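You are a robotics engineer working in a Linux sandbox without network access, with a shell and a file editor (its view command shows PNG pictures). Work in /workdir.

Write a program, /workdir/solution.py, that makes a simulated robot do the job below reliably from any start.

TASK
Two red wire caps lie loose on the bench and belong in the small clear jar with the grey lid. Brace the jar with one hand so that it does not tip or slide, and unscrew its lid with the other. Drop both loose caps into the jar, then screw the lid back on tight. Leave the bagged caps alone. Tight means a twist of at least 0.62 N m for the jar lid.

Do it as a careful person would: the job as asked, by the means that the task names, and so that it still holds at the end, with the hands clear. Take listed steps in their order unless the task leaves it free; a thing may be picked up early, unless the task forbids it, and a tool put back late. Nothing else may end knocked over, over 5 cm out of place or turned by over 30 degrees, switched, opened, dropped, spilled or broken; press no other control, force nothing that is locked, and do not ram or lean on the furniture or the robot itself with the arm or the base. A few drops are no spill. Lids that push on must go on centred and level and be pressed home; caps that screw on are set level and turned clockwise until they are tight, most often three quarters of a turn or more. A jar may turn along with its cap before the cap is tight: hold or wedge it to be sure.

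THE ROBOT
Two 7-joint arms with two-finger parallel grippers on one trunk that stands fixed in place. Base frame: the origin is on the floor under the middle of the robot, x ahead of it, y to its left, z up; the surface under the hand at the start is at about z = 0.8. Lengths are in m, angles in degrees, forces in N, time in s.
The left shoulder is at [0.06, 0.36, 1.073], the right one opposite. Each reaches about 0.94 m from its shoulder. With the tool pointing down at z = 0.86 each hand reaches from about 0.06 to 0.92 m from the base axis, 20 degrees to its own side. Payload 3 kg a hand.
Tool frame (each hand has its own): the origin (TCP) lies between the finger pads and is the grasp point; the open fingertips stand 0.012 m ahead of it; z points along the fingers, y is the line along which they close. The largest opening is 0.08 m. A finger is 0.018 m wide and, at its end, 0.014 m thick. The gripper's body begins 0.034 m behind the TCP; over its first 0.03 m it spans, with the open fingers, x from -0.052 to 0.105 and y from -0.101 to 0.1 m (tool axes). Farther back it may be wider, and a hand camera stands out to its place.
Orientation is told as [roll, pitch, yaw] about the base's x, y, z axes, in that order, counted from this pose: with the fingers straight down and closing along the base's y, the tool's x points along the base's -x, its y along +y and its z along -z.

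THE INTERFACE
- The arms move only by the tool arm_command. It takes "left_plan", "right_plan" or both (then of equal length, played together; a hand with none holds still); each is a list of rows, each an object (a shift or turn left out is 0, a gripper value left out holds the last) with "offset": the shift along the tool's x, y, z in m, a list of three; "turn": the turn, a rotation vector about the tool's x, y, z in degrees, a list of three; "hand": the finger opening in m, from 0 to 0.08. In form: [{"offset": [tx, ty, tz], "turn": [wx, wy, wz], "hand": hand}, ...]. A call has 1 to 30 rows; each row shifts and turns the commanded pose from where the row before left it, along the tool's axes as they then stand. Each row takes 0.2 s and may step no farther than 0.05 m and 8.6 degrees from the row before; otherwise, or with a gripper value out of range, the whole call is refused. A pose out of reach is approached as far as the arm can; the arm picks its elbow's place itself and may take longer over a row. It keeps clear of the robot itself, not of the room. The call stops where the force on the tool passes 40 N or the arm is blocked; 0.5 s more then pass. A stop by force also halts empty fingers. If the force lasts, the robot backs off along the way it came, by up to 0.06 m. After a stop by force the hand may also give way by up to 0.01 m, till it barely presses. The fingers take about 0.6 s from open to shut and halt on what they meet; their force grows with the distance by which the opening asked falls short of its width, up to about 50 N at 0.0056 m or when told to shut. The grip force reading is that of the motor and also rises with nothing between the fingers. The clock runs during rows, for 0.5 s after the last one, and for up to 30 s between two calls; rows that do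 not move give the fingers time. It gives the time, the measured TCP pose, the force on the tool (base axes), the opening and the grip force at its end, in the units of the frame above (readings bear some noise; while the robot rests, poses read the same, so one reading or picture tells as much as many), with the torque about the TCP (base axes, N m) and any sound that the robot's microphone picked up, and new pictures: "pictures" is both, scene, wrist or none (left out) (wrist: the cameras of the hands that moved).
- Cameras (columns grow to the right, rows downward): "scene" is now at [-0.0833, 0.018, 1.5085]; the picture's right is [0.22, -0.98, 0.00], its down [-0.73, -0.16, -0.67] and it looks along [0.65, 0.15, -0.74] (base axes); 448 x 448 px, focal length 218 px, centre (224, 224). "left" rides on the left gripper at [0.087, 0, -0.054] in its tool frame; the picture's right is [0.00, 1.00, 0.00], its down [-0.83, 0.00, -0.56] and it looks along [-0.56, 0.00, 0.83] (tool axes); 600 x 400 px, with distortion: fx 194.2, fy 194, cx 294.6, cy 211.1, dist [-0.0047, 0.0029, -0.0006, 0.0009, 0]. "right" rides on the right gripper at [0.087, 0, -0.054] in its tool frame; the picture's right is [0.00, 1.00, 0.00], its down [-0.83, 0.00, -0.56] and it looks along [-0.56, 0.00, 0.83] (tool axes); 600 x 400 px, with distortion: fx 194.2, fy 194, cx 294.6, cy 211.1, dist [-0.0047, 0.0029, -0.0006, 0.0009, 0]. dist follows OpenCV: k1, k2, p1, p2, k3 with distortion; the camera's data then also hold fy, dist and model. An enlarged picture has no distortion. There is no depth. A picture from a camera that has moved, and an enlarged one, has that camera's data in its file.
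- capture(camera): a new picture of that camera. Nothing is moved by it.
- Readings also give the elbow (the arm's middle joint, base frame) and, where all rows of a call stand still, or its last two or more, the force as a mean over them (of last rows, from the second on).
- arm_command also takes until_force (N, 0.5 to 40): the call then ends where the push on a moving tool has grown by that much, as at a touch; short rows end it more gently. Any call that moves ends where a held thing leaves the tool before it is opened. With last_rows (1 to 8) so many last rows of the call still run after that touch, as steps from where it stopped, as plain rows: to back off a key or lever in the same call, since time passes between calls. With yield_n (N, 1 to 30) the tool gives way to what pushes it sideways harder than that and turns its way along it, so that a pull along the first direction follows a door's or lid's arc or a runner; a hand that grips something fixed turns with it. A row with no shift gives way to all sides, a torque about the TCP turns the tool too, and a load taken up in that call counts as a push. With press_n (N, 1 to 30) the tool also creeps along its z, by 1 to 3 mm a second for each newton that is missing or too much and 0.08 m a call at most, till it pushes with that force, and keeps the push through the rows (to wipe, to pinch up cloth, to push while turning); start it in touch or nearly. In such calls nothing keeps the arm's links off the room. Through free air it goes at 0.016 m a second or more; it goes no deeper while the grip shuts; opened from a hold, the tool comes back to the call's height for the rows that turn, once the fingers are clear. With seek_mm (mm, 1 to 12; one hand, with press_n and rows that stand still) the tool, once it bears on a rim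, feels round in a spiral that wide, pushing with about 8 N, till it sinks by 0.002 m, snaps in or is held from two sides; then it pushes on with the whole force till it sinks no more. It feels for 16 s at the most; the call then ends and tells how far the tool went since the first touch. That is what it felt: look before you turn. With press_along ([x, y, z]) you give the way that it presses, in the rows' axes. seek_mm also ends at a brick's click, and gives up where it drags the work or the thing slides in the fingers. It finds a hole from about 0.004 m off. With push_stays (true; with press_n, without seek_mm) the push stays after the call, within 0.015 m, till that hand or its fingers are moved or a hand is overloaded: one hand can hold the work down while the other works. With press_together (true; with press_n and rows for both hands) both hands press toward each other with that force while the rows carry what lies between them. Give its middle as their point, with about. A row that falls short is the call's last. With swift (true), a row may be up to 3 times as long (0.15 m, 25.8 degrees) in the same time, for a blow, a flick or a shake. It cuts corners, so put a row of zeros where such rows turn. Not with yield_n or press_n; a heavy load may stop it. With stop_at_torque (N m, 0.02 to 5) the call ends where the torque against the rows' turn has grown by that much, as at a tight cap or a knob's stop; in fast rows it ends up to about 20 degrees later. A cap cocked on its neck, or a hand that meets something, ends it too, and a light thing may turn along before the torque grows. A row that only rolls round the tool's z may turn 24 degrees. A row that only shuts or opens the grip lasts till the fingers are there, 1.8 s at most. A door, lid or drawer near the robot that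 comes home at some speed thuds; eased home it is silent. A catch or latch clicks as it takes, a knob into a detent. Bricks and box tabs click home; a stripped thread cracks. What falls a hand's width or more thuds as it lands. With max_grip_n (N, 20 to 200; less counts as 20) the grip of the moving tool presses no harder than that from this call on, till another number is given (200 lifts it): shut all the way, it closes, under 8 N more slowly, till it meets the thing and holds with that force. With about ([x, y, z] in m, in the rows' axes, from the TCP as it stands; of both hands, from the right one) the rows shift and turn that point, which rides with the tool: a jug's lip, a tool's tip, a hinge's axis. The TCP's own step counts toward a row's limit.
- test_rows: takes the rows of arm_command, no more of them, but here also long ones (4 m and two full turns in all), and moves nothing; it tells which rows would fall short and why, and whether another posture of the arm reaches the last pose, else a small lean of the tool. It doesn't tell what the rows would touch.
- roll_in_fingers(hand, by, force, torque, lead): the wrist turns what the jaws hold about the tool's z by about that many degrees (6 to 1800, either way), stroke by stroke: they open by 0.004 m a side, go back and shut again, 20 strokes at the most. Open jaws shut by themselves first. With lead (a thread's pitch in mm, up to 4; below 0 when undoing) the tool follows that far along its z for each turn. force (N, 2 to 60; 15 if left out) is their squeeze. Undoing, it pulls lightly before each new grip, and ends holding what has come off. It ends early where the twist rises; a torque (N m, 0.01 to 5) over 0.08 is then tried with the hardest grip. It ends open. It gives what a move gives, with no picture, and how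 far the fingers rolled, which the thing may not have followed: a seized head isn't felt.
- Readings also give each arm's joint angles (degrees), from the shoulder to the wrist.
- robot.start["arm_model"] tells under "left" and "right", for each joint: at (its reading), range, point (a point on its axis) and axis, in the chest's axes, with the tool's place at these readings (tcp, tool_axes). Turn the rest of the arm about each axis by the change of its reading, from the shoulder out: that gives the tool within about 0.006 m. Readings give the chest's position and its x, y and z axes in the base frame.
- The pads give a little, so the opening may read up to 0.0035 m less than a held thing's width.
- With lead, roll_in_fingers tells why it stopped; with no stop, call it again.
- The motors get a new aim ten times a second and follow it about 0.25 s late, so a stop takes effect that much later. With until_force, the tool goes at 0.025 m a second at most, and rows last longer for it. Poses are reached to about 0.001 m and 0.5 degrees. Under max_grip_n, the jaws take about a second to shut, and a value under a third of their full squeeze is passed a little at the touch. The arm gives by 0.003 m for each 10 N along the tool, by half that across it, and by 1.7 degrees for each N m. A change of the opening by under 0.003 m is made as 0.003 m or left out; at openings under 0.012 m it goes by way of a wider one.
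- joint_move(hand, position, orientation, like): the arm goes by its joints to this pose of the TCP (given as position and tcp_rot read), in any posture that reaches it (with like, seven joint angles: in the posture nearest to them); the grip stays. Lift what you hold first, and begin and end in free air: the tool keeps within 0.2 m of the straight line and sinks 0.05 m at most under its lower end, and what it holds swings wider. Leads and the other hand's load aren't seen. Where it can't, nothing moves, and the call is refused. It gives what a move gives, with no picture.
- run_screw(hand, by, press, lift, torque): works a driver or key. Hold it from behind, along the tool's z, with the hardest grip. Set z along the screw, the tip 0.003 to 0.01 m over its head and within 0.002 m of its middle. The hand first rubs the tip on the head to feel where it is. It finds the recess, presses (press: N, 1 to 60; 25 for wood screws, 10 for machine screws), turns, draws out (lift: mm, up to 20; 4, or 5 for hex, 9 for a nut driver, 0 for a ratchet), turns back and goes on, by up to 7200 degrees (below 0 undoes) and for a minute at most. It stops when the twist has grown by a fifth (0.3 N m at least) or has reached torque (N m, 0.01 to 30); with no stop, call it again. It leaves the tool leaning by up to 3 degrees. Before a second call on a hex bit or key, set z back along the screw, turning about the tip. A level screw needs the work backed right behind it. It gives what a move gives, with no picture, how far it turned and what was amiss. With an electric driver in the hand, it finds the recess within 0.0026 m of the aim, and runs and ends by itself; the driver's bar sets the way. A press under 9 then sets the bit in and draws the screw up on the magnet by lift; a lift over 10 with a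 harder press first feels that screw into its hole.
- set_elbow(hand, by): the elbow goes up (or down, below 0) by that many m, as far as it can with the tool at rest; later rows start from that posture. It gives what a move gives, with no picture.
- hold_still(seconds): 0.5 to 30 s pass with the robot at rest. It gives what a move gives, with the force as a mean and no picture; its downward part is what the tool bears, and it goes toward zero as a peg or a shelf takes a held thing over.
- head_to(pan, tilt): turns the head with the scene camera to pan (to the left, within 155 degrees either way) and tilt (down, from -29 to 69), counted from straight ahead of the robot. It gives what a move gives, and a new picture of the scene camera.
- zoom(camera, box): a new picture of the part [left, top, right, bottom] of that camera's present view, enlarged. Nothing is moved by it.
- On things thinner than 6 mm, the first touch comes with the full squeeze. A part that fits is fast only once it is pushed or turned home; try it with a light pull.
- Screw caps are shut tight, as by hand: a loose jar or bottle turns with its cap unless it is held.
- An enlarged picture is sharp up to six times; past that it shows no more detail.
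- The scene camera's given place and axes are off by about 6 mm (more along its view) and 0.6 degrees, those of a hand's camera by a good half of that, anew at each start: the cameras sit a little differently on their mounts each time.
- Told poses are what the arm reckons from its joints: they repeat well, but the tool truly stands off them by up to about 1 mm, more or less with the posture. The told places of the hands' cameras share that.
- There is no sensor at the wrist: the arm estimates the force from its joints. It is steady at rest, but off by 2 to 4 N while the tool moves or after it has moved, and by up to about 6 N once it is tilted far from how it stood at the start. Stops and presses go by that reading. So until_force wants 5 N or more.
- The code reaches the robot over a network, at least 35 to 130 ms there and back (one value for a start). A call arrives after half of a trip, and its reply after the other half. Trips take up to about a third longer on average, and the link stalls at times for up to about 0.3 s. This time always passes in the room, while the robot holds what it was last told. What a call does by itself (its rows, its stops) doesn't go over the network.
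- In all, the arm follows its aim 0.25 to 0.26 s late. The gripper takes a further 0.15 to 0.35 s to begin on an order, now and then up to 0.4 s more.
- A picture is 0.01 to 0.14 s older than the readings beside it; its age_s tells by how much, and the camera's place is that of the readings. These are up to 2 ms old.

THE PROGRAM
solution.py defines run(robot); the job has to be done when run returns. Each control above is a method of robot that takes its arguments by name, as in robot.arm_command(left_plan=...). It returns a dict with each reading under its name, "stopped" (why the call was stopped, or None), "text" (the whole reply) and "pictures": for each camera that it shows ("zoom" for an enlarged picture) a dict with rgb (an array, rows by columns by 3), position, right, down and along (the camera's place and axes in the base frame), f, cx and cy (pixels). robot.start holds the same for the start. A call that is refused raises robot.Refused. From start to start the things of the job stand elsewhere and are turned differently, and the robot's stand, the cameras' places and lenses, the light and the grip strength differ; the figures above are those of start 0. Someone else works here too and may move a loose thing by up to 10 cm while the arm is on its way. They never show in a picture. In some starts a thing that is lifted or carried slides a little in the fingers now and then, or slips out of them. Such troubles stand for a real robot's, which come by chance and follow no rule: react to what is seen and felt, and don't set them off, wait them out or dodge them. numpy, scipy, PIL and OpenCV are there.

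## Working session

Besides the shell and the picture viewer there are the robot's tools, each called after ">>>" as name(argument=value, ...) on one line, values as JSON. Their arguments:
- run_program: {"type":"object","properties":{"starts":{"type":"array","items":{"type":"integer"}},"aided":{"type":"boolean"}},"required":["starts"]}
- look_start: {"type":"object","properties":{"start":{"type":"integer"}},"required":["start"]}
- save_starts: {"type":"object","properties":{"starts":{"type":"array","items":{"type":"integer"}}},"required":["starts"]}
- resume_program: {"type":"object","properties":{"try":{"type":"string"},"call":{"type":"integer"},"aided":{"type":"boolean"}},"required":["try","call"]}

Start 0 reads:
time_s: 0.0
left_position: [0.4787, 0.2093, 1.1139]
left_tcp_rot: [0.0, 0.0, 0.1]
left_force: [0.0, 0.0, 0.0]
left_wrist_torque: [0.0, 0.0, 0.0]
left_opening: 0.08
left_grasp_force: 0.1
left_joint angles: [11.0, -19.8, 8.1, 133.0, 3.0, 66.6, 17.4]
left_elbow: [0.0279, 0.354, 1.398]
right_position: [0.4947, -0.1961, 1.1754]
right_tcp_rot: [0.0, 0.0, 0.1]
right_force: [0.0, 0.0, 0.0]
right_wrist_torque: [0.0, 0.0, 0.0]
right_opening: 0.08
right_grasp_force: 0.1
right_joint angles: [10.5, -17.6, 8.9, 122.0, 2.8, 75.5, 18.2]
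right_elbow: [0.0399, -0.351, 1.3991]
chest position: [-0.0001, 0.0, 1.0728]
chest axes: [[1.0, 0.0004, 0.0], [-0.0004, 1.0, 0.0], [0.0, 0.0, 1.0]]
head pan, tilt: [12.6, 48.0]
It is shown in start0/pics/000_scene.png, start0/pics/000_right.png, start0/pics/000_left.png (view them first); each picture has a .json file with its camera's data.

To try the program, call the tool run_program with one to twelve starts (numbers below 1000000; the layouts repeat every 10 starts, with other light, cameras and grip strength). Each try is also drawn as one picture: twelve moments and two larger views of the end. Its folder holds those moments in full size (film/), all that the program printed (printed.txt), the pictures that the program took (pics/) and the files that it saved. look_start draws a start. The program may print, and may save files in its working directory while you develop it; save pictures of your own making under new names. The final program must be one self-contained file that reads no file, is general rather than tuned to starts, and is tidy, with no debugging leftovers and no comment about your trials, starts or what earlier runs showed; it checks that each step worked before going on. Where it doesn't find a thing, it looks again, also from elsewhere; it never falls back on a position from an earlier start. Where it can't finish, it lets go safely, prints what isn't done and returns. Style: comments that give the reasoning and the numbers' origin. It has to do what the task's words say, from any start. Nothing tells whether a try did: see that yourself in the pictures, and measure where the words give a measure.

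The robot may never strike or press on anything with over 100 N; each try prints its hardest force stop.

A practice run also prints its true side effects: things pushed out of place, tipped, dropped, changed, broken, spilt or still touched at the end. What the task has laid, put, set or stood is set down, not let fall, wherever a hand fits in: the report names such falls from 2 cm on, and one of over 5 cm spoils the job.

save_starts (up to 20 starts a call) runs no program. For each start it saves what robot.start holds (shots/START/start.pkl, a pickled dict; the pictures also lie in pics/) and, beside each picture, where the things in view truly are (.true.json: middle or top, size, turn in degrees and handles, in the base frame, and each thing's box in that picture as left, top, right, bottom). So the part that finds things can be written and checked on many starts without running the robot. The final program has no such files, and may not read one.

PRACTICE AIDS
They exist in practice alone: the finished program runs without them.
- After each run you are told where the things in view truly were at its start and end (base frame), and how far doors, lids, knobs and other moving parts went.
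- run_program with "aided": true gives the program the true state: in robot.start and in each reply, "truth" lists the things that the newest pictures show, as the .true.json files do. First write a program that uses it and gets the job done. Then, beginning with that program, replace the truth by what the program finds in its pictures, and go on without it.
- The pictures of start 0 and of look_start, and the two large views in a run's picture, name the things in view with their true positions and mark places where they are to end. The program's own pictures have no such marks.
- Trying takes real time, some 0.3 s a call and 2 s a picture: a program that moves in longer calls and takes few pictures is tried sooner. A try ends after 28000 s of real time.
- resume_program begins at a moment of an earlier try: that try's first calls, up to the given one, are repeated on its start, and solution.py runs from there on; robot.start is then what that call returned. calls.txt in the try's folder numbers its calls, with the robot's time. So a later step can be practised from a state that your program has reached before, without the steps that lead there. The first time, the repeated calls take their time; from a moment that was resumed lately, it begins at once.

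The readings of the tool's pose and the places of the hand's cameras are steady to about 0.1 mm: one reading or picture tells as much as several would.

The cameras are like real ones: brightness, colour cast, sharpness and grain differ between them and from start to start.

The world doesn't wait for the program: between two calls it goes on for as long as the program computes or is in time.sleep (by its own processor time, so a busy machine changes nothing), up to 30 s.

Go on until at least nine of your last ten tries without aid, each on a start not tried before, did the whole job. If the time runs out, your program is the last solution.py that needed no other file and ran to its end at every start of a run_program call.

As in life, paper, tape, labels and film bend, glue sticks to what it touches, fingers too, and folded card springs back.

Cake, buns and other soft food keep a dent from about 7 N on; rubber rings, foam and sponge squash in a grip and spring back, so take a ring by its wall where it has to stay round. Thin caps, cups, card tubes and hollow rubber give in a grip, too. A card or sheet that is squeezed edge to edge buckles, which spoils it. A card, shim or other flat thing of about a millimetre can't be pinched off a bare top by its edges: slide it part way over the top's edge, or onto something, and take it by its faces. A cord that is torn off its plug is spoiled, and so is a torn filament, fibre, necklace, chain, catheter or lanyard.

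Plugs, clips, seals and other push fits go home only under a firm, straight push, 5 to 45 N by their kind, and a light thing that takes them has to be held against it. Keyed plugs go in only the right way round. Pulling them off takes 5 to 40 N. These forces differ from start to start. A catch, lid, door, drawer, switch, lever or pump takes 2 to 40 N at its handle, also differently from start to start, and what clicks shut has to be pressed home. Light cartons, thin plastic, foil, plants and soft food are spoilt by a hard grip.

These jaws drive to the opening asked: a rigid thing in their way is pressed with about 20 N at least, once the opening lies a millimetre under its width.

```bash
cd /workdir; ls -laR . | head -50; cat start0/pics/*.json; nproc; free -g; python3 -c "import cv2, scipy, numpy; print(cv2.__version__, scipy.__version__, numpy.__version__)"
```

```text
.:
total 16
drwxr-xr-x  4 agent agent 4096 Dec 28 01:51 .
drwxr-xr-x 22 root  root  4096 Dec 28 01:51 ..
drwxr-xr-x  2 agent agent 4096 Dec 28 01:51 pics
drwxr-xr-x  3 agent agent 4096 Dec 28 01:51 start0

./pics:
total 8
drwxr-xr-x 2 agent agent 4096 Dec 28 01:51 .
drwxr-xr-x 4 agent agent 4096 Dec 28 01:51 ..

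./start0:
total 12
drwxr-xr-x 3 agent agent 4096 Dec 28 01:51 .
drwxr-xr-x 4 agent agent 4096 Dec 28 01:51 ..
drwxr-xr-x 2 agent agent 4096 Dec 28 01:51 pics

./start0/pics:
total 968
drwxr-xr-x 2 agent agent   4096 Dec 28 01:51 .
drwxr-xr-x 3 agent agent   4096 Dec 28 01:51 ..
-rw-r--r-- 1 agent agent    271 Jan  1  1970 000_left.json
-rw-r--r-- 1 agent agent 302457 Jan  1  1970 000_left.png
-rw-r--r-- 1 agent agent    275 Jan  1  1970 000_right.json
-rw-r--r-- 1 agent agent 350522 Jan  1  1970 000_right.png
-rw-r--r-- 1 agent agent    195 Jan  1  1970 000_scene.json
-rw-r--r-- 1 agent agent 312875 Jan  1  1970 000_scene.png
{"position": [0.393, 0.2101, 1.1679], "right": [-0.0017, 1.0, 0.001], "down": [0.827, 0.0009, 0.5621], "along": [0.5621, 0.0018, -0.8271], "f": 194.2, "cx": 294.6, "cy": 211.1, "fy": 194.0, "dist": [-0.0047, 0.0029, -0.0006, 0.0009, 0], "model": "radial", "age_s": 0.019}{"position": [0.4075, -0.1947, 1.2295], "right": [-0.0016, 1.0, 0.0009], "down": [0.8275, 0.0008, 0.5615], "along": [0.5615, 0.0016, -0.8275], "f": 194.2, "cx": 294.6, "cy": 211.1, "fy": 194.0, "dist": [-0.0047, 0.0029, -0.0006, 0.0009, 0], "model": "radial", "age_s": 0.029}{"position": [-0.0833, 0.018, 1.5085], "right": [0.2179, -0.976, 0.0], "down": [-0.7252, -0.1619, -0.6693], "along": [0.6532, 0.1459, -0.743], "f": 217.7, "cx": 224.0, "cy": 224.0, "age_s": 0.04}2
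               total        used        free      shared  buff/cache   available
Mem:               3           0           3           0           0           3
Swap:              0           0           0
4.12.0 1.16.1 2.3.5
```

View /workdir/start0/pics/000_scene.png

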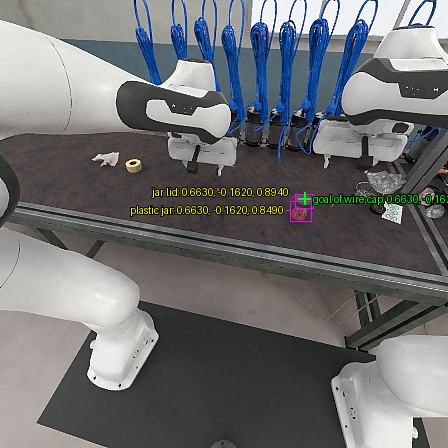

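View /workdir/start0/pics/000_right.png

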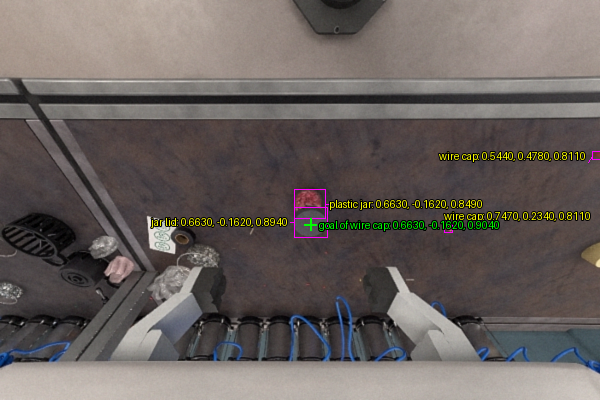

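View /workdir/start0/pics/000_left.png

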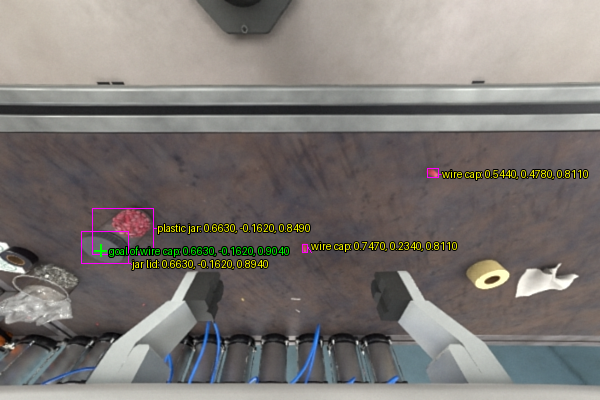

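>>> save_starts(starts=[0,1,2,3,4,5,6,7,8,9,10,11,12,13,14,15,16,17,18,19])

```text
shots/0: start.pkl, pics/000_scene.true.json, pics/000_right.true.json, pics/000_left.true.json
shots/1: start.pkl, pics/000_scene.true.json, pics/000_right.true.json, pics/000_left.true.json
shots/2: start.pkl, pics/000_scene.true.json, pics/000_right.true.json, pics/000_left.true.json
shots/3: start.pkl, pics/000_scene.true.json, pics/000_right.true.json, pics/000_left.true.json
shots/4: start.pkl, pics/000_scene.true.json, pics/000_right.true.json, pics/000_left.true.json
shots/5: start.pkl, pics/000_scene.true.json, pics/000_right.true.json, pics/000_left.true.json
shots/6: start.pkl, pics/000_scene.true.json, pics/000_right.true.json, pics/000_left.true.json
shots/7: start.pkl, pics/000_scene.true.json, pics/000_right.true.json, pics/000_left.true.json
shots/8: start.pkl, pics/000_scene.true.json, pics/000_right.true.json, pics/000_left.true.json
shots/9: start.pkl, pics/000_scene.true.json, pics/000_right.true.json, pics/000_left.true.json
shots/10: start.pkl, pics/000_scene.true.json, pics/000_right.true.json, pics/000_left.true.json
shots/11: start.pkl, pics/000_scene.true.json, pics/000_right.true.json, pics/000_left.true.json
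shots/12: start.pkl, pics/000_scene.true.json, pics/000_right.true.json, pics/000_left.true.json
shots/13: start.pkl, pics/000_scene.true.json, pics/000_right.true.json, pics/000_left.true.json
shots/14: start.pkl, pics/000_scene.true.json, pics/000_right.true.json, pics/000_left.true.json
shots/15: start.pkl, pics/000_scene.true.json, pics/000_right.true.json, pics/000_left.true.json
shots/16: start.pkl, pics/000_scene.true.json, pics/000_right.true.json, pics/000_left.true.json
shots/17: start.pkl, pics/000_scene.true.json, pics/000_right.true.json, pics/000_left.true.json
shots/18: start.pkl, pics/000_scene.true.json, pics/000_right.true.json, pics/000_left.true.json
shots/19: start.pkl, pics/000_scene.true.json, pics/000_right.true.json, pics/000_left.true.json
```

```bash
cd /workdir; ls shots/0 shots/0/pics; cat shots/0/pics/*.true.json; python3 -c "
import pickle
s=pickle.load(open('shots/0/start.pkl','rb'))
for k,v in s.items():
    if k=='pictures':
        for c,p in v.items():
            print(c,{a:(b if a!='rgb' else b.shape) for a,b in p.items()})
    else: print(repr(k),repr(v))
"
```

```text
shots/0:
pics
start.pkl

shots/0/pics:
000_left.json
000_left.png
000_left.true.json
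000_right.json
000_right.png
000_right.true.json
000_scene.json
000_scene.png
000_scene.true.json
{"time_s": 0.0, "things": [{"name": "plastic jar", "centre": [0.663, -0.162, 0.849], "size": [0.072, 0.072, 0.098], "yaw": 78.0, "tilt": 0, "foot_top_z": [0.8, 0.898], "box": [92, 208, 153, 254]}, {"name": "wire cap", "centre": [0.544, 0.478, 0.811], "size": [0.011, 0.011, 0.022], "yaw": -49.0, "tilt": 0, "foot_top_z": [0.8, 0.822], "box": [427, 168, 438, 177]}, {"name": "wire cap", "centre": [0.747, 0.234, 0.811], "size": [0.011, 0.011, 0.022], "yaw": 141.0, "tilt": 0, "foot_top_z": [0.8, 0.822], "box": [302, 244, 307, 252]}, {"name": "jar lid", "centre": [0.663, -0.162, 0.894], "size": [0.072, 0.072, 0.014], "yaw": 78.0, "tilt": 0, "foot_top_z": [0.887, 0.901], "box": [81, 231, 128, 263]}]}{"time_s": 0.0, "things": [{"name": "plastic jar", "centre": [0.663, -0.162, 0.849], "size": [0.072, 0.072, 0.098], "yaw": 78.0, "tilt": 0, "foot_top_z": [0.8, 0.898], "box": [294, 189, 325, 218]}, {"name": "wire cap", "centre": [0.544, 0.478, 0.811], "size": [0.011, 0.011, 0.022], "yaw": -49.0, "tilt": 0, "foot_top_z": [0.8, 0.822], "box": [592, 151, 611, 159]}, {"name": "wire cap", "centre": [0.747, 0.234, 0.811], "size": [0.011, 0.011, 0.022], "yaw": 141.0, "tilt": 0, "foot_top_z": [0.8, 0.822], "box": [444, 224, 452, 232]}, {"name": "jar lid", "centre": [0.663, -0.162, 0.894], "size": [0.072, 0.072, 0.014], "yaw": 78.0, "tilt": 0, "foot_top_z": [0.887, 0.901], "box": [294, 207, 327, 237]}]}{"time_s": 0.0, "things": [{"name": "plastic jar", "centre": [0.663, -0.162, 0.849], "size": [0.072, 0.072, 0.098], "yaw": 78.0, "tilt": 0, "foot_top_z": [0.8, 0.898], "box": [290, 201, 311, 221]}, {"name": "wire cap", "centre": [0.544, 0.478, 0.811], "size": [0.011, 0.011, 0.022], "yaw": -49.0, "tilt":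 0, "foot_top_z": [0.8, 0.822]}, {"name": "wire cap", "centre": [0.747, 0.234, 0.811], "size": [0.011, 0.011, 0.022], "yaw": 141.0, "tilt": 0, "foot_top_z": [0.8, 0.822]}, {"name": "jar lid", "centre": [0.663, -0.162, 0.894], "size": [0.072, 0.072, 0.014], "yaw": 78.0, "tilt": 0, "foot_top_z": [0.887, 0.901], "box": [295, 194, 313, 208]}]}'stopped' None
'text' 'time_s: 0.0\nleft_position: [0.4787, 0.2093, 1.1139]\nleft_tcp_rot: [0.0, 0.0, 0.1]\nleft_force: [0.0, 0.0, 0.0]\nleft_wrist_torque: [0.0, 0.0, 0.0]\nleft_opening: 0.08\nleft_grasp_force: 0.1\nleft_joint angles: [11.0, -19.8, 8.1, 133.0, 3.0, 66.6, 17.4]\nleft_elbow: [0.0279, 0.354, 1.398]\nright_position: [0.4947, -0.1961, 1.1754]\nright_tcp_rot: [0.0, 0.0, 0.1]\nright_force: [0.0, 0.0, 0.0]\nright_wrist_torque: [0.0, 0.0, 0.0]\nright_opening: 0.08\nright_grasp_force: 0.1\nright_joint angles: [10.5, -17.6, 8.9, 122.0, 2.8, 75.5, 18.2]\nright_elbow: [0.0399, -0.351, 1.3991]\nchest position: [-0.0001, 0.0, 1.0728]\nchest axes: [[1.0, 0.0004, 0.0], [-0.0004, 1.0, 0.0], [0.0, 0.0, 1.0]]\nhead pan, tilt: [12.6, 48.0]'
'time_s' 0.0
'left_position' [0.4787, 0.2093, 1.1139]
'left_tcp_rot' [0.0, 0.0, 0.1]
'left_force' [0.0, 0.0, 0.0]
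'left_wrist_torque' [0.0, 0.0, 0.0]
'left_opening' 0.08
'left_grasp_force' 0.1
'left_joint angles' [11.0, -19.8, 8.1, 133.0, 3.0, 66.6, 17.4]
'left_elbow' [0.0279, 0.354, 1.398]
'right_position' [0.4947, -0.1961, 1.1754]
'right_tcp_rot' [0.0, 0.0, 0.1]
'right_force' [0.0, 0.0, 0.0]
'right_wrist_torque' [0.0, 0.0, 0.0]
'right_opening' 0.08
'right_grasp_force' 0.1
'right_joint angles' [10.5, -17.6, 8.9, 122.0, 2.8, 75.5, 18.2]
'right_elbow' [0.0399, -0.351, 1.3991]
'chest position' [-0.0001, 0.0, 1.0728]
'chest axes' [[1.0, 0.0004, 0.0], [-0.0004, 1.0, 0.0], [0.0, 0.0, 1.0]]
'head pan, tilt' [12.6, 48.0]
scene {'position': array([-0.0833,  0.018 ,  1.5085]), 'right': array([ 0.2179, -0.976 ,  0.    ]), 'down': array([-0.7252, -0.1619, -0.6693]), 'along': array([ 0.6532,  0.1459, -0.743 ]), 'f': 217.7, 'cx': 224.0, 'cy': 224.0, 'age_s': 0.04, 'rgb': (448, 448, 3)}
right {'position': array([ 0.4075, -0.1947,  1.2295]), 'right': array([-1.6e-03,  1.0e+00,  9.0e-04]), 'down': array([8.275e-01, 8.000e-04, 5.615e-01]), 'along': array([ 0.5615,  0.0016, -0.8275]), 'f': 194.2, 'cx': 294.6, 'cy': 211.1, 'fy': 194.0, 'dist': array([-0.0047,  0.0029, -0.0006,  0.0009,  0.    ]), 'model': 'radial', 'age_s': 0.029, 'rgb': (400, 600, 3)}
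left {'position': array([0.393 , 0.2101, 1.1679]), 'right': array([-0.0017,  1.    ,  0.001 ]), 'down': array([0.827 , 0.0009, 0.5621]), 'along': array([ 0.5621,  0.0018, -0.8271]), 'f': 194.2, 'cx': 294.6, 'cy': 211.1, 'fy': 194.0, 'dist': array([-0.0047,  0.0029, -0.0006,  0.0009,  0.    ]), 'model': 'radial', 'age_s': 0.019, 'rgb': (400, 600, 3)}
'arm_model' {'left': {'at': [10.96, -19.78, 8.05, 133.03, 2.96, 66.58, 17.4], 'range': [[-164.0, 164.0], [-99.0, 99.0], [-164.0, 164.0], [6.0, 174.0], [-164.0, 164.0], [-33.0, 179.0], [-209.0, 119.0]], 'point': [[0.06, 0.36, 0.0], [0.06, 0.36, 0.0], [-0.045, 0.3803, 0.2974], [0.0283, 0.3544, 0.325], [0.3946, 0.2354, 0.2481], [0.3946, 0.2354, 0.2481], [0.4786, 0.2091, 0.1411]], 'axis': [[0.0, 0.0, -1.0], [0.1901, 0.9818, 0.0], [0.3322, -0.0643, -0.941], [0.3176, 0.947, 0.0474], [-0.8759, 0.2738, 0.3973], [0.2984, 0.9544, 0.0], [-0.0001, 0.0001, 1.0]], 'slides': [False, False, False, False, False, False, False], 'tcp': [0.4786, 0.2091, 0.0411], 'tool_axes': [[-1.0, -0.0007, -0.0001], [-0.0007, 1.0, -0.0001], [0.0001, -0.0001, -1.0]]}, 'right': {'at': [10.51, -17.63, 8.87, 121.95, 2.78, 75.54, 18.23], 'range': [[-164.0, 164.0], [-99.0, 99.0], [-164.0, 164.0], [6.0, 174.0], [-164.0, 164.0], [-33.0, 179.0], [-209.0, 119.0]], 'point': [[0.06, -0.36, 0.0], [0.06, -0.36, 0.0], [-0.0341, -0.3775, 0.3012], [0.04, -0.3508, 0.3258], [0.4113, -0.224, 0.3095], [0.4113, -0.224, 0.3095], [0.4948, -0.1964, 0.2024]], 'axis': [[0.0, 0.0, 1.0], [-0.1823, 0.9832, 0.0], [-0.2978, -0.0552, 0.953], [-0.3246, 0.9447, -0.0467], [0.9193, 0.3035, -0.2504], [-0.3135, 0.9496, 0.0003], [-0.0008, 0.0, -1.0]], 'slides': [False, False, False, False, False, False, False], 'tcp': [0.4947, -0.1964, 0.1024], 'tool_axes': [[-1.0, -0.0007, 0.0008], [-0.0007, 1.0, 0.0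], [-0.0008, 0.0, -1.0]]}}
```

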